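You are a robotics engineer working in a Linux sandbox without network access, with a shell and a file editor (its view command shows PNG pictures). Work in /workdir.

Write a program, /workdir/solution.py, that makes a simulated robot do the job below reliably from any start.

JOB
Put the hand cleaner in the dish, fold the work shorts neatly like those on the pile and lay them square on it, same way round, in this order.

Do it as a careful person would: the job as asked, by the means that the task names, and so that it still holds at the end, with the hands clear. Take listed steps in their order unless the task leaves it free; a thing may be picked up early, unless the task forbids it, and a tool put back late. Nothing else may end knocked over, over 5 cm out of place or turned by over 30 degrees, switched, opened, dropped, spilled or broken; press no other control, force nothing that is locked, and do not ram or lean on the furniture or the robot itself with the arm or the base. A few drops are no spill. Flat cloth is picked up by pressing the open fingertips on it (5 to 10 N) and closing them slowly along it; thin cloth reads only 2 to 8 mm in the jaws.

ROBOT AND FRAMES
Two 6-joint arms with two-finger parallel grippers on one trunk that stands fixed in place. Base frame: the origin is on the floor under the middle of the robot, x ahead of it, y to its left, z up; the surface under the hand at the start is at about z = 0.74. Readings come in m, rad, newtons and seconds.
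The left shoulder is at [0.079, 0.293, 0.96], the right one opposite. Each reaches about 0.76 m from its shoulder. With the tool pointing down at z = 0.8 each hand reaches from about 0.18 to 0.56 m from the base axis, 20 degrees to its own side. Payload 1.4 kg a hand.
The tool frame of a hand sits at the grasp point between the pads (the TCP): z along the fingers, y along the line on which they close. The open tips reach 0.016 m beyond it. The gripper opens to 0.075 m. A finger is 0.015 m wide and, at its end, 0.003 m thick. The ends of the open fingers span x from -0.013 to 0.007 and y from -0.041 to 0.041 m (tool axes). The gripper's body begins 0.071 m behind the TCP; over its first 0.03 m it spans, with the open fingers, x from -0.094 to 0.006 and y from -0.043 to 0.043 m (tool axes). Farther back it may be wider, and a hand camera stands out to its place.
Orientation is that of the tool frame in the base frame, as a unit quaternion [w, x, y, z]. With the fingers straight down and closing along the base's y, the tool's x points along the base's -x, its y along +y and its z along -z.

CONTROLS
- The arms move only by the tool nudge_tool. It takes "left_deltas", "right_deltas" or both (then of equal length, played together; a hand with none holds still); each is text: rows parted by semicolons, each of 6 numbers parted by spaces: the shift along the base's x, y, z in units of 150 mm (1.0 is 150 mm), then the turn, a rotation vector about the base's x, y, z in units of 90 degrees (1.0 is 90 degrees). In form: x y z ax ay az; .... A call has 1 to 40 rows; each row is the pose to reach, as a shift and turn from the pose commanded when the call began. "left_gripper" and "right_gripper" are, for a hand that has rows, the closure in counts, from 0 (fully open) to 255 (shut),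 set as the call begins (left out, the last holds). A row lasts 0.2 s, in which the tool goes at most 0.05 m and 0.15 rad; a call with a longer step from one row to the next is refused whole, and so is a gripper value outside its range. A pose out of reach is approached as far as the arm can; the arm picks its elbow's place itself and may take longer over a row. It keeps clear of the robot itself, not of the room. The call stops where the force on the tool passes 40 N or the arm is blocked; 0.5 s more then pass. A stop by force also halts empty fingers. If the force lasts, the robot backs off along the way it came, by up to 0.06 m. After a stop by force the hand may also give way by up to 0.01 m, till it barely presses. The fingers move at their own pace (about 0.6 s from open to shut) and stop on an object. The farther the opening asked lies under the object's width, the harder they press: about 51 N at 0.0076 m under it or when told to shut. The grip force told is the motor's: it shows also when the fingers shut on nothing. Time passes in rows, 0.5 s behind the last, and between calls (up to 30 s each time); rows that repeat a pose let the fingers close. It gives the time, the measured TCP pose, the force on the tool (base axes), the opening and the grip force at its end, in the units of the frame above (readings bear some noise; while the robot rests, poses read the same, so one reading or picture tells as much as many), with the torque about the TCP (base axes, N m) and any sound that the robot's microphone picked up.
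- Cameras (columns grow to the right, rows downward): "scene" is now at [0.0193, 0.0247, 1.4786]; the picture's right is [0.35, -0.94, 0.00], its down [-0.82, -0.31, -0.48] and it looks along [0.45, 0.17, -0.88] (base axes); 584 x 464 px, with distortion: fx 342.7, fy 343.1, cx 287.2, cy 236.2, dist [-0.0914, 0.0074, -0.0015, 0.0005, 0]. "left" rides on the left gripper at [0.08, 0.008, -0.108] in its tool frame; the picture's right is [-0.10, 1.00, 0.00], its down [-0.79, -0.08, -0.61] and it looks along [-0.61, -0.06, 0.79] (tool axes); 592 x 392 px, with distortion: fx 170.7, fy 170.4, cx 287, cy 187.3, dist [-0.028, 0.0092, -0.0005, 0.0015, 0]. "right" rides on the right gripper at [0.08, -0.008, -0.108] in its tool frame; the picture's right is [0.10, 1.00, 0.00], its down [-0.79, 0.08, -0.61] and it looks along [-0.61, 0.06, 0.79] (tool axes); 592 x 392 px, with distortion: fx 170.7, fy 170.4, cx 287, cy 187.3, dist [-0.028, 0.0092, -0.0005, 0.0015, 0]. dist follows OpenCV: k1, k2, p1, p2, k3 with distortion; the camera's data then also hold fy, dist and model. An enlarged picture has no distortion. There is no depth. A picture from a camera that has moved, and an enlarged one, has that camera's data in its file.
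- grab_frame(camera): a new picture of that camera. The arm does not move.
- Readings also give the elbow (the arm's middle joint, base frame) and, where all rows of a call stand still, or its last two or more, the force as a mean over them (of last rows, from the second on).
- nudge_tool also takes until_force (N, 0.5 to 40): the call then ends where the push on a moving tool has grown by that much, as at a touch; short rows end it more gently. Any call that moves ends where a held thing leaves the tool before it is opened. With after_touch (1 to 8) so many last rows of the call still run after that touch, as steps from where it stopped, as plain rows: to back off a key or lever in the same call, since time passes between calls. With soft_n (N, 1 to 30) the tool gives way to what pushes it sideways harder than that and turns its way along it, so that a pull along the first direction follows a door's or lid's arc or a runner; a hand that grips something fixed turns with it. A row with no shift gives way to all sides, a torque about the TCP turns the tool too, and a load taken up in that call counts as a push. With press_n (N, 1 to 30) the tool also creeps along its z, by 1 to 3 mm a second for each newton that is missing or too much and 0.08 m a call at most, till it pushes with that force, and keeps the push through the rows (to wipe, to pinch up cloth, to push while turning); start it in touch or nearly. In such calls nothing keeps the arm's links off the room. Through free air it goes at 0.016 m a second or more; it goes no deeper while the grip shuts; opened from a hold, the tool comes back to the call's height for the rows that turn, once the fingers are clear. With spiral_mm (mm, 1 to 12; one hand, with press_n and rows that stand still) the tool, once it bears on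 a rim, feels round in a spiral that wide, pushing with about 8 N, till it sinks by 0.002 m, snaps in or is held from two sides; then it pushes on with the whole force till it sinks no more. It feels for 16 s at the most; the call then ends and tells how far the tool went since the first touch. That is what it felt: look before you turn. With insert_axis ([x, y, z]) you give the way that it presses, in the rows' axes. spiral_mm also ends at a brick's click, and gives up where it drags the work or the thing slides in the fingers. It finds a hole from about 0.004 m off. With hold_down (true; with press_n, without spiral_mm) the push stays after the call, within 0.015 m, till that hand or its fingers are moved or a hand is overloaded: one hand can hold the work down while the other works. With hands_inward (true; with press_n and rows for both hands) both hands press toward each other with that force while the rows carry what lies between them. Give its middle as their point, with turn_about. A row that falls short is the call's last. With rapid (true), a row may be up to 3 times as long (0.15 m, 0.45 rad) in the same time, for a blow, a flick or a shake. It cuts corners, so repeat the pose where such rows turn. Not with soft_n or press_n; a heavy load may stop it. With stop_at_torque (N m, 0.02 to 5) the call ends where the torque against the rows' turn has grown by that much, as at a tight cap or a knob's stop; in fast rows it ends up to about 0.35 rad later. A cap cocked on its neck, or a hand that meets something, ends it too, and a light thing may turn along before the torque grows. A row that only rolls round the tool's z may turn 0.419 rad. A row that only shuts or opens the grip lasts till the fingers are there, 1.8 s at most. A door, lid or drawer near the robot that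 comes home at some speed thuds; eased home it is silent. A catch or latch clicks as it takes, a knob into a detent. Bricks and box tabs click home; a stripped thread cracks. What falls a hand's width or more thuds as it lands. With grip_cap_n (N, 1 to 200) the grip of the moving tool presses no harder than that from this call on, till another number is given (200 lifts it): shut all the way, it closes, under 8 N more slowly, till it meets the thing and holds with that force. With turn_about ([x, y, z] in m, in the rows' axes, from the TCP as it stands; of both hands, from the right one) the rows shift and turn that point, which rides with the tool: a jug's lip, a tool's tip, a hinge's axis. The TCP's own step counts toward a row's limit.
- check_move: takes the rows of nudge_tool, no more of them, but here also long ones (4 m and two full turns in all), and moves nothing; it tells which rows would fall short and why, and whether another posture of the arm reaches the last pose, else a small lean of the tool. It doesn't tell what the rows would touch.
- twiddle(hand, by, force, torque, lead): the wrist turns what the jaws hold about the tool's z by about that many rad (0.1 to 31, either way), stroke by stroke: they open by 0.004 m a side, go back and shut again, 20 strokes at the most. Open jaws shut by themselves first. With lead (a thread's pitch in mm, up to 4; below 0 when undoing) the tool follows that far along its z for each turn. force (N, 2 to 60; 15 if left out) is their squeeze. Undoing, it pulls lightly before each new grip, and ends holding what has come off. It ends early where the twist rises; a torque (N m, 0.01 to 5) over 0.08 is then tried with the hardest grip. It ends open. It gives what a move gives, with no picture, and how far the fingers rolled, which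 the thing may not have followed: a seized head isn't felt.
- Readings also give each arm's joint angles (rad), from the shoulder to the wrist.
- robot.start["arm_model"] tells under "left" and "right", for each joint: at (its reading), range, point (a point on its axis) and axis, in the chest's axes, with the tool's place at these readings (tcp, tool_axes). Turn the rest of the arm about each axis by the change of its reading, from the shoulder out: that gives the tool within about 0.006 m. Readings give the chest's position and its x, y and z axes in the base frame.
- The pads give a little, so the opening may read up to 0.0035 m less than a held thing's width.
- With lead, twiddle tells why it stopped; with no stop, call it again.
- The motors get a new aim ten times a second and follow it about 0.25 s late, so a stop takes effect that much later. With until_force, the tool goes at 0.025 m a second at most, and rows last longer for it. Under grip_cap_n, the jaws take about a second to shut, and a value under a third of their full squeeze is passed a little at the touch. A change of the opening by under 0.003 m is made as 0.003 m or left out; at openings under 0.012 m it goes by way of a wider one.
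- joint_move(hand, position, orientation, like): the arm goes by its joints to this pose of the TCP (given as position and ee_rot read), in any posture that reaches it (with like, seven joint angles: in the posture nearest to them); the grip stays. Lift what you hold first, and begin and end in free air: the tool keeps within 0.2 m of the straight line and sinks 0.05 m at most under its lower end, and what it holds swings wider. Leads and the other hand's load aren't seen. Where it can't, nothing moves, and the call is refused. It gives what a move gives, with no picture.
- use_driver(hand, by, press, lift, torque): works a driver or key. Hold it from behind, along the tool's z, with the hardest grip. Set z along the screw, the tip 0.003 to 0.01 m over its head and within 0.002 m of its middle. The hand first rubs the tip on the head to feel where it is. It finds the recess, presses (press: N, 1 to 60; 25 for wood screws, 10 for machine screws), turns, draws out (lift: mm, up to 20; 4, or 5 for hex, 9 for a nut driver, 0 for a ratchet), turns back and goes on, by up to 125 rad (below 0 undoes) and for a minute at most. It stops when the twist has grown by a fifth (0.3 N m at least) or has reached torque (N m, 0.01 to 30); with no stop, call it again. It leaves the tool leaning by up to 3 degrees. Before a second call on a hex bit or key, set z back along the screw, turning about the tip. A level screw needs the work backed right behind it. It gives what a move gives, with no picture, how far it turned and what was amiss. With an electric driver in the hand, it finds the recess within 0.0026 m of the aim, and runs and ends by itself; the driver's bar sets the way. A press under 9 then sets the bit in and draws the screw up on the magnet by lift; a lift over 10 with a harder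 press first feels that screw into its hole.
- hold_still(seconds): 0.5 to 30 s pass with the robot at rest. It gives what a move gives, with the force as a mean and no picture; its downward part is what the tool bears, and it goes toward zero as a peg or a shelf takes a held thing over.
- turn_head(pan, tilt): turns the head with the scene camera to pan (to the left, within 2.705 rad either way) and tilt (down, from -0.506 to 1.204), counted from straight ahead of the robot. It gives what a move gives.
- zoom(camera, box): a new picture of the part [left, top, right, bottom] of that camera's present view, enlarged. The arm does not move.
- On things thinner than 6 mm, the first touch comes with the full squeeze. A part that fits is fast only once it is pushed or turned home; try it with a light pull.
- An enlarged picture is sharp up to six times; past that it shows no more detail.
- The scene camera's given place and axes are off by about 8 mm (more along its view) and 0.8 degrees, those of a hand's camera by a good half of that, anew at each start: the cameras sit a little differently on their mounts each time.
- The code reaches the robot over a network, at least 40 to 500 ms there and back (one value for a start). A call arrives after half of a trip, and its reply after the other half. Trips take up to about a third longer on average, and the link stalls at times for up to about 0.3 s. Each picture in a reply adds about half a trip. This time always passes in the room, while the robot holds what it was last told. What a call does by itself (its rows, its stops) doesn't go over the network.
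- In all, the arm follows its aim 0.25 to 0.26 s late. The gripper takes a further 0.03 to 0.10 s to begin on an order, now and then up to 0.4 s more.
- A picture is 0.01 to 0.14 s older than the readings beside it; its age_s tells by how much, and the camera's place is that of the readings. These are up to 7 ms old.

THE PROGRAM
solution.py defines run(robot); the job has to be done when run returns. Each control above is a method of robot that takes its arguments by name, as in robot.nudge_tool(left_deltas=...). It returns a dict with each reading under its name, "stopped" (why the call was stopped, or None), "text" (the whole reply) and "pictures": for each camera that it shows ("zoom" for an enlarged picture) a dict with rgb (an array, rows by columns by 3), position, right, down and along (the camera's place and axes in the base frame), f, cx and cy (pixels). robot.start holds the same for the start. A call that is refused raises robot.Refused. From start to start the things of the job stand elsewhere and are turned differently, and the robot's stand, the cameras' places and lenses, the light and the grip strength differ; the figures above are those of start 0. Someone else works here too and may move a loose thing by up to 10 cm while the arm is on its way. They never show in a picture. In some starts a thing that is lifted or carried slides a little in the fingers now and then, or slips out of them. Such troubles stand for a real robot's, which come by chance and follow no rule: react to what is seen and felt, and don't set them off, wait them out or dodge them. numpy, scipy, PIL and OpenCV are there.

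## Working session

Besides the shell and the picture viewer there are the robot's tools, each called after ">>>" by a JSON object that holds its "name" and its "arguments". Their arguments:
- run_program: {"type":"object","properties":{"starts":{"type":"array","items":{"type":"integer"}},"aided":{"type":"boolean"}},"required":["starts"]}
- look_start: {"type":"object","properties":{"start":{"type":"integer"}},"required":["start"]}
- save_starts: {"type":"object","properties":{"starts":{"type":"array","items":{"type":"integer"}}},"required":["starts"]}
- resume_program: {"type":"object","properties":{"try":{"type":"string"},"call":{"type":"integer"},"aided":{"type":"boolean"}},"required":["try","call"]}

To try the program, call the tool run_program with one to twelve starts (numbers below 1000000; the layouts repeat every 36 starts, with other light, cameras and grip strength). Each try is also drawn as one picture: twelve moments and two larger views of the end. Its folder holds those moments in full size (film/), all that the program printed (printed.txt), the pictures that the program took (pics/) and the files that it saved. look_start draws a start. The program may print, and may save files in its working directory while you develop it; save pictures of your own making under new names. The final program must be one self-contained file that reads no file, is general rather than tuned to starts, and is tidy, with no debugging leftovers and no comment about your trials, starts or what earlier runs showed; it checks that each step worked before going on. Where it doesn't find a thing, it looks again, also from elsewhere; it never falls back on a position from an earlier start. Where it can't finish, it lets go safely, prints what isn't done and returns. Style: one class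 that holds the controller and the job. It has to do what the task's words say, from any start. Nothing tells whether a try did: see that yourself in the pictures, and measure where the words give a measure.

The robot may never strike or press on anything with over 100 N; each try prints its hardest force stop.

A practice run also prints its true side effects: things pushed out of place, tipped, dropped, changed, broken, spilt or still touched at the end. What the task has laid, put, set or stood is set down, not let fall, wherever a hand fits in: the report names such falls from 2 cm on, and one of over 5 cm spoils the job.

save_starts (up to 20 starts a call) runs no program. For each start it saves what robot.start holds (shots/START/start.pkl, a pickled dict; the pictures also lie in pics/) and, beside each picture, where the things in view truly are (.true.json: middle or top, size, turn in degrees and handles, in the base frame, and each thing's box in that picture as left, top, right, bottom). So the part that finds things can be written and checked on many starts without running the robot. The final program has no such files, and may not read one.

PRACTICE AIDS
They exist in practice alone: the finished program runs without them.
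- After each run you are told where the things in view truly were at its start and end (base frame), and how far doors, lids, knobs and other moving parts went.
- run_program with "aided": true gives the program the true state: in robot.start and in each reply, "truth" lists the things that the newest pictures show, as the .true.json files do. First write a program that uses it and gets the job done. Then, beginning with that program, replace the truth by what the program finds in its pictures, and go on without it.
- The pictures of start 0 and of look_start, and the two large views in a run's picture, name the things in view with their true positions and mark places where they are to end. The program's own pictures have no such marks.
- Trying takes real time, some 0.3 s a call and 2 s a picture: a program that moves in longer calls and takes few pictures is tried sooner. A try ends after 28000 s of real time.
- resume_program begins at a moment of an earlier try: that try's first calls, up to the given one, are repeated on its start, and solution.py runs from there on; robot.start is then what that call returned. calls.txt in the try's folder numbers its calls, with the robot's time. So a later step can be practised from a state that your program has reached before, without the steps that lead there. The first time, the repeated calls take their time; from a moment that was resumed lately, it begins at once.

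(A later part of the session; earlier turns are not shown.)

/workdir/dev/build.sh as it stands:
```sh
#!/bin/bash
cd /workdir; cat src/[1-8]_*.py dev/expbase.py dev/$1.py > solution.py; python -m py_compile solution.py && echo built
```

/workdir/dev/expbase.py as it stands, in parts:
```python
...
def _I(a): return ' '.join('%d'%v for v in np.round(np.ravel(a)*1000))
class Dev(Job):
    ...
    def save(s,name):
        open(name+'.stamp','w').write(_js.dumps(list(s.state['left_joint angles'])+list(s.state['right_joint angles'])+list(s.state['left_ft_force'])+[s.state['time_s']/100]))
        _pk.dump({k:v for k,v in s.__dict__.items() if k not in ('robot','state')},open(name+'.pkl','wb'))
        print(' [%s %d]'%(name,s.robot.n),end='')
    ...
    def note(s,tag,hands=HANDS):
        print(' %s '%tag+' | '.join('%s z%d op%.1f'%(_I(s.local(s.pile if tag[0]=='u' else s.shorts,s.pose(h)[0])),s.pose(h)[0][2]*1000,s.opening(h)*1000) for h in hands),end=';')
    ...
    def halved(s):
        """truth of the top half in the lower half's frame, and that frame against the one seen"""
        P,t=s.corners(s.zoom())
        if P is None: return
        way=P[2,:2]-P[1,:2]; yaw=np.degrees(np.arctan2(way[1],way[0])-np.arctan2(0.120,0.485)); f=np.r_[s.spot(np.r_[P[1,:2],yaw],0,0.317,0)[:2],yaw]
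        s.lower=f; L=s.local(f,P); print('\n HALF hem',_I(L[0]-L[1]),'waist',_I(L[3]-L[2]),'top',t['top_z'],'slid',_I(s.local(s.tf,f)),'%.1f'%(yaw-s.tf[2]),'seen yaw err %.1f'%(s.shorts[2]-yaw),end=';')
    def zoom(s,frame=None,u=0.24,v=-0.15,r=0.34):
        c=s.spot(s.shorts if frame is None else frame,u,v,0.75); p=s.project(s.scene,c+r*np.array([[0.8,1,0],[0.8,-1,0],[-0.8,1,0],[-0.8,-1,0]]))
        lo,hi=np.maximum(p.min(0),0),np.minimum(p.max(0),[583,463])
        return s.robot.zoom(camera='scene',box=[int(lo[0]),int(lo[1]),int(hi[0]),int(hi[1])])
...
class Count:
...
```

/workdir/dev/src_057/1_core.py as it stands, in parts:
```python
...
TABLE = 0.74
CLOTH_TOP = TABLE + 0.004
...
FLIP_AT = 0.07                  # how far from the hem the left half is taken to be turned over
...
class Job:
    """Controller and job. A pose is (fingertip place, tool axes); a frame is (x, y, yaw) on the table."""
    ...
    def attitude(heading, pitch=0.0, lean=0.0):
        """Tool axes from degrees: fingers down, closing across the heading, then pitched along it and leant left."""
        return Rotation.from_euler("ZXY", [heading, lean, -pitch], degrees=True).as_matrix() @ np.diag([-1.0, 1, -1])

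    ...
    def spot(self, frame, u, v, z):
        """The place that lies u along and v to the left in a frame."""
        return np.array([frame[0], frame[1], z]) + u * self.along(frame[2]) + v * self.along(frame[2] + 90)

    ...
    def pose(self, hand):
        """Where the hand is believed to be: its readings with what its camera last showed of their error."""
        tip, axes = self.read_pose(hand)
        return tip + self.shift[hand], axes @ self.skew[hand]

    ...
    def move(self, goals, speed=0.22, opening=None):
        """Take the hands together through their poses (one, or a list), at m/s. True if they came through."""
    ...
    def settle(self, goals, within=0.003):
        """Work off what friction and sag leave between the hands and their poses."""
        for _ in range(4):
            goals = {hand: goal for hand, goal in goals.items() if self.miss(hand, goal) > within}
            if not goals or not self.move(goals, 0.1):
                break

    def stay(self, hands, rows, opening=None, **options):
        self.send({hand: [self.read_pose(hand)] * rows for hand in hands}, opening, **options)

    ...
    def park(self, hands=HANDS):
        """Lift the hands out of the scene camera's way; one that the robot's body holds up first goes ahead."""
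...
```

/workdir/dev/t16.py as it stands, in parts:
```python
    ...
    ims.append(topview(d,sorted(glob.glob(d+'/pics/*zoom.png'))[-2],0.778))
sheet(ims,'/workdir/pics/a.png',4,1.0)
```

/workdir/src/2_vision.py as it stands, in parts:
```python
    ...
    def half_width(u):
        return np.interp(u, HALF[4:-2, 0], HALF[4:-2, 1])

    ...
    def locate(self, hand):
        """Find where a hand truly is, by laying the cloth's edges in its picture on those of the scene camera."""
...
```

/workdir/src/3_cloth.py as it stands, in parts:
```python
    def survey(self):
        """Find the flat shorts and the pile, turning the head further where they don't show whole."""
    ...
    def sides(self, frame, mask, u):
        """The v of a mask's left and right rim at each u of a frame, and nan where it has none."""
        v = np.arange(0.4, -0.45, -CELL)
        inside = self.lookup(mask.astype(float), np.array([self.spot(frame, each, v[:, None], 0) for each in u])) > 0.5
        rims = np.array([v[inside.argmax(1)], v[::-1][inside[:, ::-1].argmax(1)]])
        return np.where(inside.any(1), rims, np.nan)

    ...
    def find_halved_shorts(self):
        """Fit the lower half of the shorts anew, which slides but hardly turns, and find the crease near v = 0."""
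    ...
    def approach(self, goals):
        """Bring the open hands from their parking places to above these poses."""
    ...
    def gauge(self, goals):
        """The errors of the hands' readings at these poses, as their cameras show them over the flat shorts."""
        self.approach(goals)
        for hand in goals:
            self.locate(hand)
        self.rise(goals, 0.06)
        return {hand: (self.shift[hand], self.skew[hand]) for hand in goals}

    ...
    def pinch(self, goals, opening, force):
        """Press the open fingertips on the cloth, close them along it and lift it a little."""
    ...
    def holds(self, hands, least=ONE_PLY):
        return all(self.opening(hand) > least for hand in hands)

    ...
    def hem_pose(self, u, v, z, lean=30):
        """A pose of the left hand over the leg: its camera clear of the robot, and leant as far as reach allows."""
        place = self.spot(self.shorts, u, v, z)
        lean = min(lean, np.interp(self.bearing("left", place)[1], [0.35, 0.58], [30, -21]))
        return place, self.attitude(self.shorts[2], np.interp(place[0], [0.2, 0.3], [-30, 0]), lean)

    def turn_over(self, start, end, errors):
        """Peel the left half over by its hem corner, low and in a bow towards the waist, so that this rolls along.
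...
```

```bash
cd /workdir; for r in 036 040 046 053; do d=$(ls -d runs/${r}_* | head -1); echo $r; grep -nE "for opening|middle = |self.pinch\(grip|^V|TAG=" $d/solution.py | cut -c1-190; done; for d in runs/036_*; do cut -c1-150 $d/printed.txt | head -3; done | head -30
```

```text
036
577:        middle = self.local(self.shorts, GRID[self.shorts_mask]).mean(0)
682:        for opening in (0.048, 0.055, 0.055, 0.06):
689:            middle = edge - 0.01 - opening / 2
694:                self.pinch(grip, opening, 12)
040
578:        middle = self.local(self.shorts, GRID[self.shorts_mask]).mean(0)
684:        for opening in (0.048, 0.055, 0.055, 0.06):
691:            middle = edge - 0.01 - opening / 2
696:                self.pinch(grip, opening, 12)
740:        middle = (self.grips["left"][1] + self.grips["right"][1]) / 2
046
570:        middle = self.local(self.shorts, GRID[self.shorts_mask]).mean(0)
685:        for opening in (0.048, 0.055, 0.055, 0.06):
692:            middle = edge - 0.01 - opening / 2
697:                self.pinch(grip, opening, 12)
744:        middle = (self.grips["left"][1] + self.grips["right"][1]) / 2
053
572:        middle = self.local(self.shorts, GRID[self.shorts_mask]).mean(0)
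689:        for opening in (0.048, 0.055, 0.055, 0.06):
697:            middle = edge - 0.01 - opening / 2
702:                self.pinch(grip, opening, 12)
749:        middle = (self.grips["left"][1] + self.grips["right"][1]) / 2
layout 10 jar True; [jar 32] ! 36 right hand out of reach, approached as far as the arm can: row 24 (row 24: joint 4 at its end (1 is at the shoulder)
 new5; pinch 4.0; rims 17 -194 u97; rims -5 -194 u68;
 HALF hem 3 4 waist -6 4 top 0.768 slid -8 -3 1.2 seen yaw err -0.1; crease 1; [half 64] new2; pinch 9.6 0.0; pinch 0.0; pinch 0.0; [held 94] RESULT h
layout 20 jar True; [jar 31] new0; pinch 3.3; rims 17 -186 u95; rims 1 -188 u72;
 HALF hem 23 69 waist 2 7 top 0.776 slid -11 0 1.4 seen yaw err -0.5; crease -6; [half 59] new0; pinch 8.3 8.3; [held 67] [draped 80] ! 81 stopped in 
 band 290 -28 at 59 -50 50 -245 z 817 803 op 6.9 6.1; ! 89 left hand out of reach, approached as far as the arm can: row 1 (row 1: the arm would meet 
layout 28 jar True; [jar 26] new0; pinch 3.5; rims 14 -186 u96; rims 4 -186 u77;
 HALF hem 28 61 waist -4 28 top 0.78 slid -10 1 1.1 seen yaw err 0.8; crease -8; [half 57] new0; pinch 8.2 7.8; [held 66] [draped 76] band 297 1 at 60
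Done.
layout 29 jar True; [jar 37] new0; pinch 3.8; rims 1 -188 u95;
 HALF hem 37 87 waist 8 8 top 0.775 slid -7 0 1.3 seen yaw err -1.7; crease -7; [half 63] new0; pinch 9.6 6.1; [held 72] [draped 85] band 296 -1 at 58
 band 270 -89 at 34 -41 26 -239 z 810 801 op 7.4 5.8; [square 97] RESULT hems 68 -220 / 182 -309 waists 275 -178 / 269 -185 neck 271 10 top 0.836
layout 4 jar True; [jar 26] ! 30 right hand out of reach, approached as far as the arm can: row 25 (row 25: joint 4 at its end (1 is at the shoulder);
 ! 31 right hand out of reach, approached as far as the arm can: row 3 (row 3: joint 4 at its end (1 is at the shoulder); shor
 new7; pinch 3.0; rims 22 -191 u93; rims 3 -190 u71; rims 1 -191 u65;
layout 5 jar True; [jar 26] new0; pinch 3.9; rims 12 -190 u95; rims 0 -189 u79;
 HALF hem 18 -9 waist 4 7 top 0.766 slid -11 -2 1.4 seen yaw err 2.5; crease 6; [half 56] new0; pinch 8.1 6.3; [held 68] [draped 79] band 309 -24 at 6
Done.
```

```bash
cd /workdir; cat > dev/e14.py <<'E'
class D(Dev):
    def flip(s,opening,inner,force,grip_at,op2,slack,sweep):
        width = s.half_width(FLIP_AT); end=grip_at+0.01-width; s.op2=op2; s.slack=slack; s.sweep=sweep
        landing = s.gauge({"left": s.hem_pose(0.1, end, CLOTH_TOP + 0.01)})
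        edge = np.fmin(width, s.sides(s.shorts, s.shorts_mask, [FLIP_AT])[0, 0] + 0.003)
        middle = edge - inner + opening / 2
        grip = {"left": (s.spot(s.shorts, FLIP_AT, middle, CLOTH_TOP), s.attitude(s.shorts[2]))}
        s.approach(grip); s.locate('left'); s.pinch(grip,opening,force); s.shot()
        if s.holds(grip):
            s.turn_over(middle,end,landing); s.park(); s.find_halved_shorts(); s.halved(); print(' crease',_I(s.crease))
    def shot(s):
        s.robot.zoom(camera='left',box=[167,90,407,250])
    def find_waist_rims(s): return Job.find_waist_rims(s)
    def unroll_hem(s,u,v):
        slack = {"left": s.hem_pose(u, v + s.slack, TABLE + 0.027)}
        s.move(slack, 0.08); s.settle(slack, 0.005); s.note('rel',['left'])
        s.stay(slack, 2, s.op2); s.shot()
        s.move({"left": [s.hem_pose(u + ahead, v - out, TABLE + height) for ahead, out, height in s.sweep]}, 0.08)
def run(robot):
    s=D(Count(robot)); s.survey(); s.flip(*V)
V=(0.048,0.058,12,0.058,0.034,0.015,((0,0.045,0.04),(0,0.062,0.08),(0.05,0.062,0.11)))
E
dev/build.sh e14
```

```text
built
```

>>> {"name": "run_program", "arguments": {"starts": [26,17,3,12,20,29,4,28], "aided": true}}

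```text
start 26: the program ran to its end; ended at 40 s after 29 calls; force stops 0; side effects: none; picture: runs/063_start26/film.png
truly, at the start (base frame, m): hand cleaner middle [0.372, -0.281, 0.798], turned -93.0 degrees; dish top [0.62, -0.234, 0.744], turned -112.0 degrees; blue work shorts middle [0.468, 0.19, 0.743], its own corners (two of the hem, then the upper outer ends) [[0.214, 0.494, 0.746], [0.247, -0.139, 0.746], [0.72, 0.004, 0.747], [0.699, 0.397, 0.751]], the middle of its top edge [0.71, 0.202, 0.742], 100% lying open; folded blue shorts middle [0.374, -0.325, 0.764], turned -91.0 degrees; folded blue shorts middle [0.354, -0.325, 0.748], turned -94.0 degrees; dish middle [0.62, -0.234, 0.75], turned -112.0 degrees
truly, at the end (base frame, m): hand cleaner middle [0.372, -0.281, 0.798], turned -93.0 degrees; dish top [0.62, -0.234, 0.744], turned -112.0 degrees; blue work shorts middle [0.464, 0.051, 0.746], its own corners (two of the hem, then the upper outer ends) [[0.25, -0.043, 0.765], [0.241, -0.139, 0.742], [0.709, 0.013, 0.744], [0.705, 0.015, 0.758]], the middle of its top edge [0.692, 0.204, 0.756], 50% lying open
 pinch 4.8; rel 62 -228 z767 op4.5;
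 HALF hem 16 95 waist -4 2 top 0.777 slid -12 0 1.3 seen yaw err -1.4; crease 0

start 17: the program ran to its end; ended at 45 s after 30 calls; force stops 0; side effects: none; picture: runs/063_start17/film.png
truly, at the start (base frame, m): hand cleaner middle [0.374, -0.354, 0.798], turned -91.0 degrees; dish top [0.623, -0.23, 0.744], turned -93.0 degrees; blue work shorts middle [0.468, 0.14, 0.743], its own corners (two of the hem, then the upper outer ends) [[0.214, 0.444, 0.746], [0.247, -0.189, 0.746], [0.72, -0.046, 0.747], [0.699, 0.347, 0.751]], the middle of its top edge [0.71, 0.152, 0.742], 100% lying open; folded blue shorts middle [0.378, -0.398, 0.764], turned -90.0 degrees; folded blue shorts middle [0.358, -0.4, 0.748], turned -92.0 degrees
truly, at the end (base frame, m): hand cleaner middle [0.374, -0.354, 0.798], turned -91.0 degrees; dish top [0.623, -0.23, 0.744], turned -93.0 degrees; blue work shorts middle [0.466, -0.003, 0.746], its own corners (two of the hem, then the upper outer ends) [[0.257, -0.111, 0.767], [0.24, -0.192, 0.742], [0.711, -0.041, 0.744], [0.709, -0.035, 0.758]], the middle of its top edge [0.692, 0.151, 0.755], 50% lying open; folded blue shorts middle [0.378, -0.398, 0.764], turned -90.0 degrees
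 pinch 6.2; rel 66 -228 z768 op2.9;
 HALF hem 22 80 waist -2 6 top 0.773 slid -12 -3 1.1 seen yaw err -0.3; crease -1

start 3: the program ran to its end; ended at 51 s after 30 calls; force stops 0; side effects: none; picture: runs/063_start3/film.png
truly, at the start (base frame, m): hand cleaner middle [0.367, -0.229, 0.798], turned -87.0 degrees; dish top [0.697, -0.221, 0.744], turned -113.0 degrees; blue work shorts middle [0.468, 0.24, 0.743], its own corners (two of the hem, then the upper outer ends) [[0.214, 0.544, 0.746], [0.247, -0.089, 0.746], [0.72, 0.054, 0.747], [0.699, 0.447, 0.751]], the middle of its top edge [0.71, 0.252, 0.742], 100% lying open; folded blue shorts middle [0.373, -0.272, 0.764], turned -86.0 degrees; folded blue shorts middle [0.355, -0.273, 0.748], turned -88.0 degrees
truly, at the end (base frame, m): hand cleaner middle [0.367, -0.229, 0.798], turned -87.0 degrees; dish top [0.697, -0.221, 0.744], turned -113.0 degrees; blue work shorts middle [0.468, 0.101, 0.746], its own corners (two of the hem, then the upper outer ends) [[0.255, -0.092, 0.756], [0.245, -0.089, 0.742], [0.713, 0.06, 0.744], [0.709, 0.064, 0.757]], the middle of its top edge [0.699, 0.25, 0.758], 50% lying open; folded blue shorts middle [0.373, -0.272, 0.764], turned -86.0 degrees
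 pinch 3.5; rel 63 -231 z768 op3.2;
 HALF hem 10 -4 waist -4 4 top 0.769 slid -6 0 1.0 seen yaw err 0.0; crease 4

start 12: the program ran to its end; ended at 40 s after 29 calls; force stops 0; side effects: none; picture: runs/063_start12/film.png
truly, at the start (base frame, m): hand cleaner middle [0.377, -0.214, 0.798], turned -88.0 degrees; dish top [0.677, -0.19, 0.744], turned -127.0 degrees; blue work shorts middle [0.494, 0.339, 0.743], its own corners (two of the hem, then the upper outer ends) [[0.239, 0.642, 0.747], [0.275, 0.009, 0.747], [0.747, 0.155, 0.747], [0.724, 0.547, 0.751]], the middle of its top edge [0.736, 0.353, 0.742], 100% lying open; folded blue shorts middle [0.382, -0.257, 0.764], turned -87.0 degrees; folded blue shorts middle [0.363, -0.259, 0.748], turned -90.0 degrees; dish middle [0.677, -0.19, 0.75], turned -127.0 degrees
truly, at the end (base frame, m): hand cleaner middle [0.377, -0.214, 0.798], turned -88.0 degrees; dish top [0.677, -0.19, 0.744], turned -127.0 degrees; blue work shorts middle [0.494, 0.209, 0.746], its own corners (two of the hem, then the upper outer ends) [[0.282, 0.098, 0.77], [0.274, 0.01, 0.743], [0.737, 0.163, 0.744], [0.734, 0.178, 0.758]], the middle of its top edge [0.723, 0.36, 0.748], 51% lying open; folded blue shorts middle [0.382, -0.257, 0.764], turned -87.0 degrees
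 pinch 3.8; rel 68 -226 z766 op3.8;
 HALF hem 15 87 waist -2 15 top 0.774 slid -7 1 1.3 seen yaw err -1.1; crease 5

start 20: the program ran to its end; ended at 47 s after 29 calls; force stops 0; side effects: none; picture: runs/063_start20/film.png
truly, at the start (base frame, m): hand cleaner middle [0.306, -0.284, 0.798], turned -89.0 degrees; dish top [0.612, -0.126, 0.744], turned -100.0 degrees; blue work shorts middle [0.418, 0.24, 0.743], its own corners (two of the hem, then the upper outer ends) [[0.164, 0.544, 0.746], [0.197, -0.089, 0.746], [0.67, 0.054, 0.747], [0.649, 0.447, 0.751]], the middle of its top edge [0.66, 0.252, 0.742], 100% lying open; folded blue shorts middle [0.311, -0.328, 0.764], turned -88.0 degrees; folded blue shorts middle [0.291, -0.331, 0.748], turned -91.0 degrees; dish middle [0.612, -0.126, 0.75], turned -100.0 degrees
truly, at the end (base frame, m): hand cleaner middle [0.306, -0.284, 0.798], turned -89.0 degrees; dish top [0.612, -0.126, 0.744], turned -100.0 degrees; blue work shorts middle [0.412, 0.109, 0.746], its own corners (two of the hem, then the upper outer ends) [[0.192, 0.02, 0.765], [0.192, -0.089, 0.743], [0.659, 0.063, 0.744], [0.65, 0.074, 0.757]], the middle of its top edge [0.642, 0.258, 0.751], 51% lying open
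 pinch 4.5; rel 61 -228 z764 op4.3;
 HALF hem 8 109 waist -8 12 top 0.776 slid -11 0 1.4 seen yaw err -1.5; crease 3

start 29: the program ran to its end; ended at 52 s after 31 calls; force stops 0; side effects: none; picture: runs/063_start29/film.png
truly, at the start (base frame, m): hand cleaner middle [0.314, -0.305, 0.798], turned -86.0 degrees; dish top [0.666, -0.213, 0.744], turned -82.0 degrees; blue work shorts middle [0.418, 0.19, 0.743], its own corners (two of the hem, then the upper outer ends) [[0.164, 0.494, 0.746], [0.197, -0.139, 0.746], [0.67, 0.004, 0.747], [0.649, 0.397, 0.751]], the middle of its top edge [0.66, 0.202, 0.742], 100% lying open; folded blue shorts middle [0.321, -0.348, 0.764], turned -84.0 degrees; folded blue shorts middle [0.303, -0.349, 0.748], turned -87.0 degrees; dish middle [0.666, -0.213, 0.75], turned -82.0 degrees
truly, at the end (base frame, m): hand cleaner middle [0.314, -0.305, 0.798], turned -86.0 degrees; dish top [0.666, -0.213, 0.744], turned -82.0 degrees; blue work shorts middle [0.413, 0.054, 0.746], its own corners (two of the hem, then the upper outer ends) [[0.199, -0.036, 0.765], [0.191, -0.138, 0.743], [0.659, 0.014, 0.744], [0.655, 0.019, 0.758]], the middle of its top edge [0.641, 0.207, 0.755], 50% lying open
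 pinch 3.2; rel 63 -232 z767 op3.2;
 HALF hem 15 101 waist -4 5 top 0.776 slid -12 1 1.3 seen yaw err -1.7; crease 0

start 4: the program ran to its end; ended at 57 s after 39 calls; force stops 0; side effects: none; picture: runs/063_start4/film.png
truly, at the start (base frame, m): hand cleaner middle [0.424, -0.208, 0.798], turned -90.0 degrees; dish top [0.695, -0.129, 0.744], turned -79.0 degrees; blue work shorts middle [0.515, 0.355, 0.743], its own corners (two of the hem, then the upper outer ends) [[0.259, 0.657, 0.746], [0.297, 0.024, 0.746], [0.768, 0.171, 0.747], [0.744, 0.563, 0.751]], the middle of its top edge [0.757, 0.369, 0.742], 100% lying open; folded blue shorts middle [0.428, -0.252, 0.764], turned -89.0 degrees; folded blue shorts middle [0.409, -0.255, 0.748], turned -92.0 degrees; dish middle [0.695, -0.129, 0.75], turned -79.0 degrees
truly, at the end (base frame, m): hand cleaner middle [0.424, -0.208, 0.798], turned -90.0 degrees; dish top [0.695, -0.129, 0.744], turned -79.0 degrees; blue work shorts middle [0.514, 0.222, 0.745], its own corners (two of the hem, then the upper outer ends) [[0.277, 0.052, 0.758], [0.297, 0.025, 0.742], [0.762, 0.176, 0.744], [0.749, 0.177, 0.758]], the middle of its top edge [0.748, 0.366, 0.757], 52% lying open; folded blue shorts middle [0.428, -0.252, 0.764], turned -89.0 degrees
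 pinch 3.6; rel 53 -228 z767 op3.6;
 HALF hem -18 28 waist -13 2 top 0.767 slid -4 1 0.9 seen yaw err -0.1; crease 8

start 28: the program ran to its end; ended at 45 s after 31 calls; force stops 0; side effects: none; picture: runs/063_start28/film.png
truly, at the start (base frame, m): hand cleaner middle [0.365, -0.35, 0.798], turned -90.0 degrees; blue work shorts middle [0.468, 0.14, 0.743], its own corners (two of the hem, then the upper outer ends) [[0.214, 0.444, 0.746], [0.247, -0.189, 0.746], [0.72, -0.046, 0.747], [0.699, 0.347, 0.751]], the middle of its top edge [0.71, 0.152, 0.742], 100% lying open; folded blue shorts middle [0.369, -0.394, 0.764], turned -89.0 degrees; folded blue shorts middle [0.349, -0.397, 0.748], turned -91.0 degrees; dish middle [0.629, -0.354, 0.75], turned -67.0 degrees
truly, at the end (base frame, m): hand cleaner middle [0.365, -0.35, 0.798], turned -90.0 degrees; dish top [0.629, -0.354, 0.744], turned -67.0 degrees; blue work shorts middle [0.463, 0.0, 0.746], its own corners (two of the hem, then the upper outer ends) [[0.247, -0.191, 0.759], [0.241, -0.19, 0.742], [0.709, -0.037, 0.744], [0.705, -0.034, 0.757]], the middle of its top edge [0.691, 0.153, 0.757], 50% lying open; folded blue shorts middle [0.369, -0.394, 0.764], turned -89.0 degrees
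 pinch 3.1; rel 62 -227 z764 op3.1;
 HALF hem 6 -1 waist -4 3 top 0.767 slid -13 -1 1.5 seen yaw err -0.7; crease 4
```

```bash
cd /workdir; sed -i 's/^V=.*/V=(0.04,0.028,10,0.018,0.018,0.015,((0,0.035,0.04),(0,0.05,0.08),(0.05,0.05,0.11)))/' dev/e14.py; dev/build.sh e14; python - <<'E'
import cv2,glob,numpy as np
cols=[]
for d in ('063_start26','063_start20','063_start29','063_start3','063_start28'):
    fs=sorted(glob.glob('/workdir/runs/%s/pics/*_zoom.png'%d))
    ims=[cv2.resize(cv2.imread(f),(360,240)) for f in fs[:2]]; i=cv2.imread(fs[2]); h,w=i.shape[:2]; ims.append(cv2.resize(i[int(h*.5):int(h*.9),int(w*.35):int(w*.85)],(360,240)))
    ims=[(255*(i/255.)**0.6).astype(np.uint8) for i in ims]
    cv2.putText(ims[0],d,(5,20),0,0.6,(0,0,255),1); cols.append(np.vstack(ims))
cv2.imwrite('/workdir/pics/a.png',np.hstack(cols))
E
```

```text
built
```

View /workdir/pics/a.png

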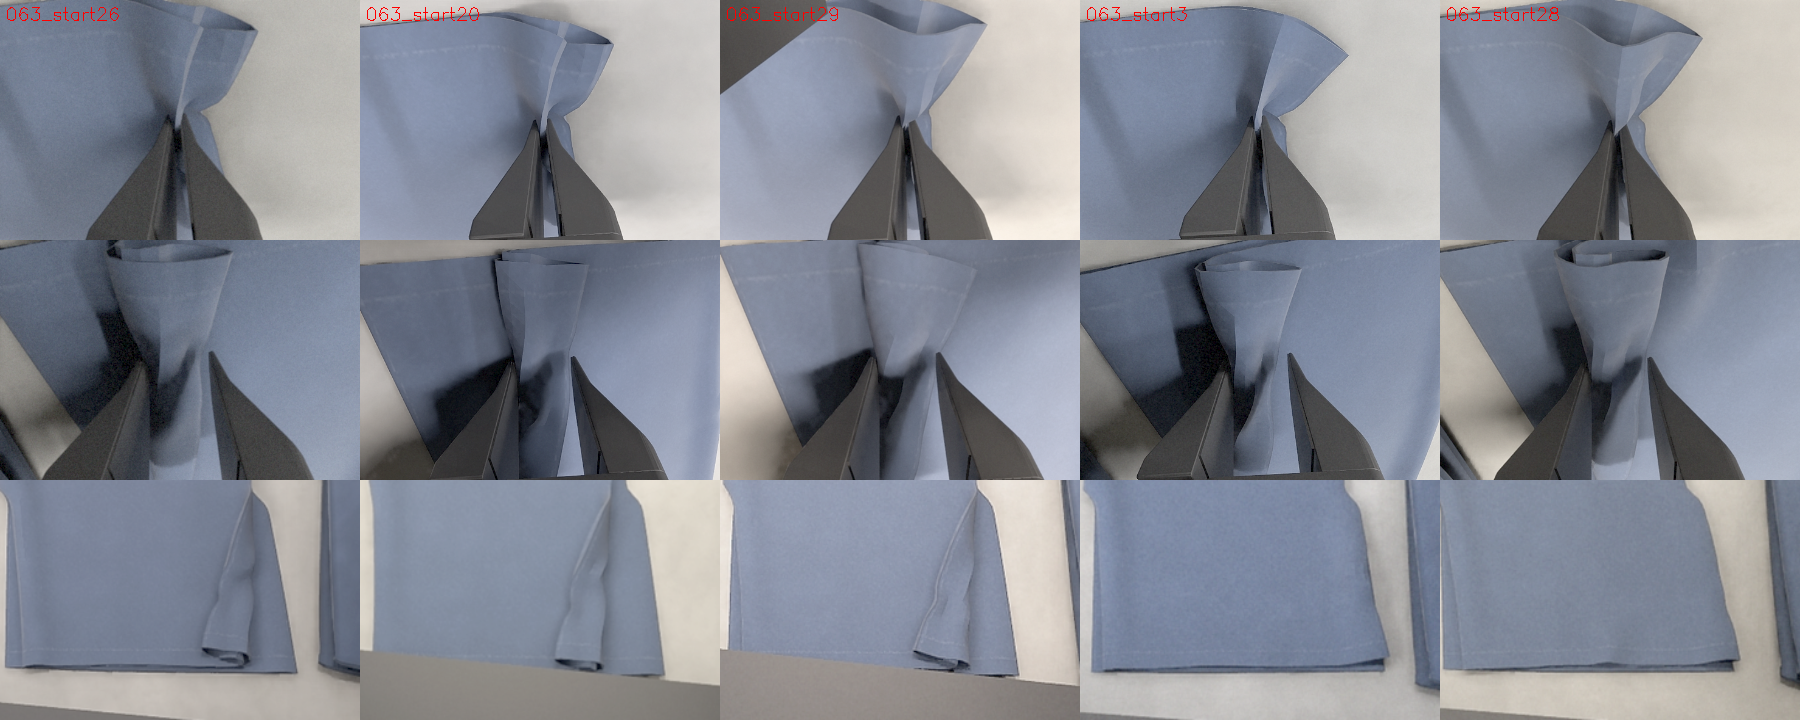

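>>> {"name": "run_program", "arguments": {"starts": [17,3,12,20,29,10], "aided": true}}

```text
start 17: the program ran to its end; ended at 23 s after 16 calls; force stops 0; side effects: none; picture: runs/064_start17/film.png
truly, at the start (base frame, m): hand cleaner middle [0.374, -0.354, 0.798], turned -91.0 degrees; dish top [0.623, -0.23, 0.744], turned -93.0 degrees; blue work shorts middle [0.468, 0.14, 0.743], its own corners (two of the hem, then the upper outer ends) [[0.214, 0.444, 0.746], [0.247, -0.189, 0.746], [0.72, -0.046, 0.747], [0.699, 0.347, 0.751]], the middle of its top edge [0.71, 0.152, 0.742], 100% lying open; folded blue shorts middle [0.378, -0.398, 0.764], turned -90.0 degrees; folded blue shorts middle [0.358, -0.4, 0.748], turned -92.0 degrees
truly, at the end (base frame, m): hand cleaner middle [0.374, -0.354, 0.798], turned -91.0 degrees; dish top [0.623, -0.23, 0.744], turned -93.0 degrees; blue work shorts middle [0.466, 0.143, 0.742], its own corners (two of the hem, then the upper outer ends) [[0.216, 0.451, 0.744], [0.249, -0.189, 0.745], [0.716, -0.044, 0.745], [0.698, 0.348, 0.75]], the middle of its top edge [0.707, 0.155, 0.742], 100% lying open; folded blue shorts middle [0.378, -0.398, 0.764], turned -90.0 degrees
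 pinch 0.0;

start 3: the program ran to its end; ended at 51 s after 30 calls; force stops 0; side effects: none; picture: runs/064_start3/film.png
truly, at the start (base frame, m): hand cleaner middle [0.367, -0.229, 0.798], turned -87.0 degrees; dish top [0.697, -0.221, 0.744], turned -113.0 degrees; blue work shorts middle [0.468, 0.24, 0.743], its own corners (two of the hem, then the upper outer ends) [[0.214, 0.544, 0.746], [0.247, -0.089, 0.746], [0.72, 0.054, 0.747], [0.699, 0.447, 0.751]], the middle of its top edge [0.71, 0.252, 0.742], 100% lying open; folded blue shorts middle [0.373, -0.272, 0.764], turned -86.0 degrees; folded blue shorts middle [0.355, -0.273, 0.748], turned -88.0 degrees
truly, at the end (base frame, m): hand cleaner middle [0.367, -0.229, 0.798], turned -87.0 degrees; dish top [0.697, -0.221, 0.744], turned -113.0 degrees; blue work shorts middle [0.47, 0.097, 0.745], its own corners (two of the hem, then the upper outer ends) [[0.25, -0.099, 0.755], [0.246, -0.088, 0.742], [0.712, 0.059, 0.742], [0.714, 0.055, 0.755]], the middle of its top edge [0.7, 0.246, 0.758], 52% lying open; folded blue shorts middle [0.373, -0.272, 0.764], turned -86.0 degrees
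 pinch 3.5; rel 65 -268 z766 op3.5;
 HALF hem 3 -11 waist 2 -4 top 0.765 slid -4 1 0.9 seen yaw err 0.2; crease 7

start 12: the program ran to its end; ended at 41 s after 30 calls; force stops 0; side effects: none; picture: runs/064_start12/film.png
truly, at the start (base frame, m): hand cleaner middle [0.377, -0.214, 0.798], turned -88.0 degrees; dish top [0.677, -0.19, 0.744], turned -127.0 degrees; blue work shorts middle [0.494, 0.339, 0.743], its own corners (two of the hem, then the upper outer ends) [[0.239, 0.642, 0.747], [0.275, 0.009, 0.747], [0.747, 0.155, 0.747], [0.724, 0.547, 0.751]], the middle of its top edge [0.736, 0.353, 0.742], 100% lying open; folded blue shorts middle [0.382, -0.257, 0.764], turned -87.0 degrees; folded blue shorts middle [0.363, -0.259, 0.748], turned -90.0 degrees; dish middle [0.677, -0.19, 0.75], turned -127.0 degrees
truly, at the end (base frame, m): hand cleaner middle [0.377, -0.214, 0.798], turned -88.0 degrees; dish top [0.677, -0.19, 0.744], turned -127.0 degrees; blue work shorts middle [0.491, 0.204, 0.745], its own corners (two of the hem, then the upper outer ends) [[0.287, 0.04, 0.781], [0.269, 0.003, 0.742], [0.737, 0.159, 0.745], [0.731, 0.182, 0.756]], the middle of its top edge [0.717, 0.357, 0.746], 52% lying open; folded blue shorts middle [0.382, -0.257, 0.764], turned -87.0 degrees
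 pinch 1.4; rel 68 -269 z767 op1.4;
 HALF hem 21 35 waist -4 23 top 0.781 slid -13 -6 1.5 seen yaw err -1.2; crease 7

start 20: the program ran to its end; ended at 47 s after 28 calls; force stops 0; side effects: none; picture: runs/064_start20/film.png
truly, at the start (base frame, m): hand cleaner middle [0.306, -0.284, 0.798], turned -89.0 degrees; dish top [0.612, -0.126, 0.744], turned -100.0 degrees; blue work shorts middle [0.418, 0.24, 0.743], its own corners (two of the hem, then the upper outer ends) [[0.164, 0.544, 0.746], [0.197, -0.089, 0.746], [0.67, 0.054, 0.747], [0.649, 0.447, 0.751]], the middle of its top edge [0.66, 0.252, 0.742], 100% lying open; folded blue shorts middle [0.311, -0.328, 0.764], turned -88.0 degrees; folded blue shorts middle [0.291, -0.331, 0.748], turned -91.0 degrees; dish middle [0.612, -0.126, 0.75], turned -100.0 degrees
truly, at the end (base frame, m): hand cleaner middle [0.306, -0.284, 0.798], turned -89.0 degrees; dish top [0.612, -0.126, 0.744], turned -100.0 degrees; blue work shorts middle [0.414, 0.099, 0.746], its own corners (two of the hem, then the upper outer ends) [[0.211, -0.074, 0.777], [0.19, -0.093, 0.742], [0.66, 0.062, 0.744], [0.656, 0.071, 0.759]], the middle of its top edge [0.639, 0.256, 0.752], 50% lying open
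 pinch 2.4; rel 61 -270 z766 op2.4;
 HALF hem 22 17 waist -3 9 top 0.777 slid -15 -4 1.6 seen yaw err -1.7; crease -3

start 29: the program ran to its end; ended at 47 s after 30 calls; force stops 0; side effects: none; picture: runs/064_start29/film.png
truly, at the start (base frame, m): hand cleaner middle [0.314, -0.305, 0.798], turned -86.0 degrees; dish top [0.666, -0.213, 0.744], turned -82.0 degrees; blue work shorts middle [0.418, 0.19, 0.743], its own corners (two of the hem, then the upper outer ends) [[0.164, 0.494, 0.746], [0.197, -0.139, 0.746], [0.67, 0.004, 0.747], [0.649, 0.397, 0.751]], the middle of its top edge [0.66, 0.202, 0.742], 100% lying open; folded blue shorts middle [0.321, -0.348, 0.764], turned -84.0 degrees; folded blue shorts middle [0.303, -0.349, 0.748], turned -87.0 degrees; dish middle [0.666, -0.213, 0.75], turned -82.0 degrees
truly, at the end (base frame, m): hand cleaner middle [0.314, -0.305, 0.798], turned -86.0 degrees; dish top [0.666, -0.213, 0.744], turned -82.0 degrees; blue work shorts middle [0.414, 0.054, 0.745], its own corners (two of the hem, then the upper outer ends) [[0.202, -0.122, 0.758], [0.192, -0.143, 0.742], [0.661, 0.01, 0.745], [0.651, 0.026, 0.758]], the middle of its top edge [0.642, 0.207, 0.749], 51% lying open
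 pinch 1.9; rel 60 -268 z764 op1.9;
 HALF hem 12 20 waist -9 17 top 0.768 slid -12 -4 1.4 seen yaw err -1.7; crease 9

start 10: the program ran to its end; ended at 47 s after 32 calls; force stops 0; side effects: none; picture: runs/064_start10/film.png
truly, at the start (base frame, m): hand cleaner middle [0.42, -0.219, 0.798], turned -90.0 degrees; dish top [0.686, -0.098, 0.744], turned -111.0 degrees; blue work shorts middle [0.514, 0.341, 0.743], its own corners (two of the hem, then the upper outer ends) [[0.253, 0.639, 0.746], [0.301, 0.007, 0.746], [0.77, 0.162, 0.747], [0.739, 0.553, 0.751]], the middle of its top edge [0.755, 0.359, 0.742], 100% lying open; folded blue shorts middle [0.423, -0.263, 0.764], turned -89.0 degrees; folded blue shorts middle [0.404, -0.266, 0.748], turned -92.0 degrees; dish middle [0.686, -0.098, 0.75], turned -111.0 degrees
truly, at the end (base frame, m): hand cleaner middle [0.42, -0.219, 0.798], turned -90.0 degrees; dish top [0.686, -0.098, 0.744], turned -111.0 degrees; blue work shorts middle [0.513, 0.205, 0.746], its own corners (two of the hem, then the upper outer ends) [[0.332, 0.032, 0.745], [0.297, -0.001, 0.742], [0.761, 0.166, 0.745], [0.752, 0.19, 0.757]], the middle of its top edge [0.736, 0.364, 0.745], 52% lying open
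 pinch 1.8; rel 68 -269 z766 op1.8;
 HALF hem 38 29 waist -6 25 top 0.781 slid -13 -8 1.8 seen yaw err -1.7; crease 9
```

```bash
cd /workdir; cat > dev/e18.py <<'E'
class D(Dev):
    def flip(s,opening,inner,force,grip_at):
        width = s.half_width(FLIP_AT); end=grip_at+0.01-width
        landing = s.gauge({"left": s.hem_pose(0.1, end, CLOTH_TOP + 0.01)})
        edge = np.fmin(width, s.sides(s.shorts, s.shorts_mask, [FLIP_AT])[0, 0] + 0.003)
        middle = edge - inner + opening / 2
        grip = {"left": (s.spot(s.shorts, FLIP_AT, middle, CLOTH_TOP), s.attitude(s.shorts[2]))}
        s.approach(grip); s.locate('left'); s.pinch(grip,opening,force)
        if s.holds(grip):
            s.turn_over(middle,end,landing); s.park(); s.find_halved_shorts(); s.halved(); print(' crease',_I(s.crease))
    def shot(s):
        s.robot.zoom(camera='left',box=[167,90,407,250])
    def find_waist_rims(s): return Job.find_waist_rims(s)
    def unroll_hem(s,u,v):
        s.uv=(u,v); s.save('carried'); s.plough(u,v)
    def plough(s,u,v):
        slack = {"left": s.hem_pose(u, v + 0.015, TABLE + 0.027)}
        s.move(slack, 0.08); s.settle(slack, 0.005)
        s.stay(slack, 2, 0.034)
        s.move({"left": [s.hem_pose(u, v - out, TABLE + height) for out, height in ((0.045, 0.04), (0.06, 0.08))]}, 0.08)
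        u=max(u,FLIP_AT-0.015)
        s.move({"left": s.hem_pose(u, v+0.06, TABLE + 0.07,-25)}, 0.15, 0.002); s.halved()
        for out,height in ((-0.055,0.03),(-0.05,0.011),(-0.025,0.011),(0,0.012),(0.025,0.022)):
            g={"left": s.hem_pose(u, v - out, TABLE + height,-25)}; s.move(g,0.06); s.settle(g,0.004)
            print(' z%d'%((s.pose('left')[0][2]-TABLE)*1000),end='')
            if out in (-0.05,0): s.shot()
        s.move({"left": [s.hem_pose(u+ahead, v - out, TABLE + height,-25) for ahead,out, height in ((0,0.05, 0.04), (0,0.065, 0.08),(0.05,0.05,0.11))]}, 0.08)
def run(robot):
    s=D(Count(robot)); s.survey(); s.flip(0.048,0.058,12,0.058)
E
dev/build.sh e18
```

```text
built
```

>>> {"name": "run_program", "arguments": {"starts": [26,17,12,20,29], "aided": true}}

```text
start 26: the program ran to its end; ended at 62 s after 51 calls; force stops 0; side effects: none; picture: runs/065_start26/film.png
truly, at the start (base frame, m): hand cleaner middle [0.372, -0.281, 0.798], turned -93.0 degrees; dish top [0.62, -0.234, 0.744], turned -112.0 degrees; blue work shorts middle [0.468, 0.19, 0.743], its own corners (two of the hem, then the upper outer ends) [[0.214, 0.494, 0.746], [0.247, -0.139, 0.746], [0.72, 0.004, 0.747], [0.699, 0.397, 0.751]], the middle of its top edge [0.71, 0.202, 0.742], 100% lying open; folded blue shorts middle [0.374, -0.325, 0.764], turned -91.0 degrees; folded blue shorts middle [0.354, -0.325, 0.748], turned -94.0 degrees; dish middle [0.62, -0.234, 0.75], turned -112.0 degrees
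truly, at the end (base frame, m): hand cleaner middle [0.372, -0.281, 0.798], turned -93.0 degrees; dish top [0.62, -0.234, 0.744], turned -112.0 degrees; blue work shorts middle [0.455, 0.014, 0.746], its own corners (two of the hem, then the upper outer ends) [[0.275, -0.091, 0.756], [0.257, -0.151, 0.741], [0.704, 0.021, 0.744], [0.697, 0.032, 0.757]], the middle of its top edge [0.648, 0.208, 0.753], 48% lying open
 pinch 3.4; [carried 20]
 HALF hem 20 110 waist -3 13 top 0.774 slid -13 -2 1.5 seen yaw err -1.5; z28 z14 z13 z13 z17
 HALF hem 25 57 waist -6 12 top 0.78 slid -14 -13 4.4 seen yaw err 8.5; crease 1

start 17: the program ran to its end; ended at 59 s after 43 calls; force stops 0; side effects: none; picture: runs/065_start17/film.png
truly, at the start (base frame, m): hand cleaner middle [0.374, -0.354, 0.798], turned -91.0 degrees; dish top [0.623, -0.23, 0.744], turned -93.0 degrees; blue work shorts middle [0.468, 0.14, 0.743], its own corners (two of the hem, then the upper outer ends) [[0.214, 0.444, 0.746], [0.247, -0.189, 0.746], [0.72, -0.046, 0.747], [0.699, 0.347, 0.751]], the middle of its top edge [0.71, 0.152, 0.742], 100% lying open; folded blue shorts middle [0.378, -0.398, 0.764], turned -90.0 degrees; folded blue shorts middle [0.358, -0.4, 0.748], turned -92.0 degrees
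truly, at the end (base frame, m): hand cleaner middle [0.374, -0.354, 0.798], turned -91.0 degrees; dish top [0.623, -0.23, 0.744], turned -93.0 degrees; blue work shorts middle [0.467, -0.011, 0.745], its own corners (two of the hem, then the upper outer ends) [[0.265, -0.223, 0.749], [0.251, -0.21, 0.742], [0.712, -0.037, 0.743], [0.712, -0.031, 0.757]], the middle of its top edge [0.687, 0.153, 0.757], 51% lying open; folded blue shorts middle [0.378, -0.398, 0.764], turned -90.0 degrees
 pinch 3.4; [carried 20]
 HALF hem 11 -12 waist 0 6 top 0.767 slid -10 -2 1.2 seen yaw err -0.4; z30 z13 z9 z11 z22
 HALF hem 12 -15 waist 1 6 top 0.768 slid -17 -22 3.9 seen yaw err -3.1; crease 2

start 12: the program ran to its end; ended at 51 s after 41 calls; force stops 0; side effects: none; picture: runs/065_start12/film.png
truly, at the start (base frame, m): hand cleaner middle [0.377, -0.214, 0.798], turned -88.0 degrees; dish top [0.677, -0.19, 0.744], turned -127.0 degrees; blue work shorts middle [0.494, 0.339, 0.743], its own corners (two of the hem, then the upper outer ends) [[0.239, 0.642, 0.747], [0.275, 0.009, 0.747], [0.747, 0.155, 0.747], [0.724, 0.547, 0.751]], the middle of its top edge [0.736, 0.353, 0.742], 100% lying open; folded blue shorts middle [0.382, -0.257, 0.764], turned -87.0 degrees; folded blue shorts middle [0.363, -0.259, 0.748], turned -90.0 degrees; dish middle [0.677, -0.19, 0.75], turned -127.0 degrees
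truly, at the end (base frame, m): hand cleaner middle [0.377, -0.214, 0.798], turned -88.0 degrees; dish top [0.677, -0.19, 0.744], turned -127.0 degrees; blue work shorts middle [0.495, 0.209, 0.745], its own corners (two of the hem, then the upper outer ends) [[0.271, 0.032, 0.762], [0.275, 0.009, 0.742], [0.739, 0.16, 0.745], [0.735, 0.178, 0.757]], the middle of its top edge [0.726, 0.358, 0.747], 52% lying open; folded blue shorts middle [0.382, -0.257, 0.764], turned -87.0 degrees
 pinch 3.4; [carried 22]
 HALF hem -2 23 waist -3 18 top 0.765 slid -5 0 1.1 seen yaw err -0.8; z28 z12 z11 z11 z22
 HALF hem -2 23 waist -3 18 top 0.765 slid -5 0 1.1 seen yaw err -0.8; crease 6

start 20: the program ran to its end; ended at 70 s after 50 calls; force stops 0; side effects: none; picture: runs/065_start20/film.png
truly, at the start (base frame, m): hand cleaner middle [0.306, -0.284, 0.798], turned -89.0 degrees; dish top [0.612, -0.126, 0.744], turned -100.0 degrees; blue work shorts middle [0.418, 0.24, 0.743], its own corners (two of the hem, then the upper outer ends) [[0.164, 0.544, 0.746], [0.197, -0.089, 0.746], [0.67, 0.054, 0.747], [0.649, 0.447, 0.751]], the middle of its top edge [0.66, 0.252, 0.742], 100% lying open; folded blue shorts middle [0.311, -0.328, 0.764], turned -88.0 degrees; folded blue shorts middle [0.291, -0.331, 0.748], turned -91.0 degrees; dish middle [0.612, -0.126, 0.75], turned -100.0 degrees
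truly, at the end (base frame, m): hand cleaner middle [0.306, -0.284, 0.798], turned -89.0 degrees; dish top [0.612, -0.126, 0.744], turned -100.0 degrees; blue work shorts middle [0.405, 0.064, 0.746], its own corners (two of the hem, then the upper outer ends) [[0.209, -0.078, 0.767], [0.227, -0.164, 0.741], [0.656, 0.077, 0.744], [0.645, 0.081, 0.757]], the middle of its top edge [0.597, 0.261, 0.756], 51% lying open
 pinch 4.3; [carried 18]
 HALF hem 4 96 waist -10 8 top 0.779 slid -13 2 0.9 seen yaw err -1.0; z29 z14 z13 z14 z17
 HALF hem 6 88 waist -10 7 top 0.778 slid -42 -84 12.7 seen yaw err 0.7; crease -1

start 29: the program ran to its end; ended at 62 s after 45 calls; force stops 0; side effects: none; picture: runs/065_start29/film.png
truly, at the start (base frame, m): hand cleaner middle [0.314, -0.305, 0.798], turned -86.0 degrees; dish top [0.666, -0.213, 0.744], turned -82.0 degrees; blue work shorts middle [0.418, 0.19, 0.743], its own corners (two of the hem, then the upper outer ends) [[0.164, 0.494, 0.746], [0.197, -0.139, 0.746], [0.67, 0.004, 0.747], [0.649, 0.397, 0.751]], the middle of its top edge [0.66, 0.202, 0.742], 100% lying open; folded blue shorts middle [0.321, -0.348, 0.764], turned -84.0 degrees; folded blue shorts middle [0.303, -0.349, 0.748], turned -87.0 degrees; dish middle [0.666, -0.213, 0.75], turned -82.0 degrees
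truly, at the end (base frame, m): hand cleaner middle [0.314, -0.305, 0.798], turned -86.0 degrees; dish top [0.666, -0.213, 0.744], turned -82.0 degrees; blue work shorts middle [0.405, 0.023, 0.746], its own corners (two of the hem, then the upper outer ends) [[0.221, -0.197, 0.761], [0.216, -0.192, 0.741], [0.655, 0.025, 0.744], [0.647, 0.032, 0.758]], the middle of its top edge [0.605, 0.213, 0.754], 50% lying open
 pinch 7.7; [carried 23]
 HALF hem 5 103 waist -5 8 top 0.779 slid -9 3 1.2 seen yaw err -1.5; z29 z13 z14 z13 z19
 HALF hem 4 -6 waist -6 9 top 0.768 slid -35 -58 9.7 seen yaw err 1.1; crease 0
```

```bash
cd /workdir; python - <<'E'
import cv2,glob,numpy as np
cols=[]
for d in ('064_start12','064_start20','064_start10','064_start29','064_start3','064_start17'):
    fs=sorted(glob.glob('/workdir/runs/%s/pics/*_zoom.png'%d))
    ims=[cv2.resize(cv2.imread(f),(300,200)) for f in fs[:2]]
    if len(fs)>2:
        i=cv2.imread(fs[2]); h,w=i.shape[:2]; ims.append(cv2.resize(i[int(h*.5):int(h*.9),int(w*.35):int(w*.85)],(300,200)))
    else: ims+=[ims[0]*0]*2
    ims=[(255*(i/255.)**0.6).astype(np.uint8) for i in ims]
    cv2.putText(ims[0],d,(5,20),0,0.6,(0,0,255),1); cols.append(np.vstack(ims))
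cv2.imwrite('/workdir/pics/a.png',np.hstack(cols))
E
```

```text
(no output)
```

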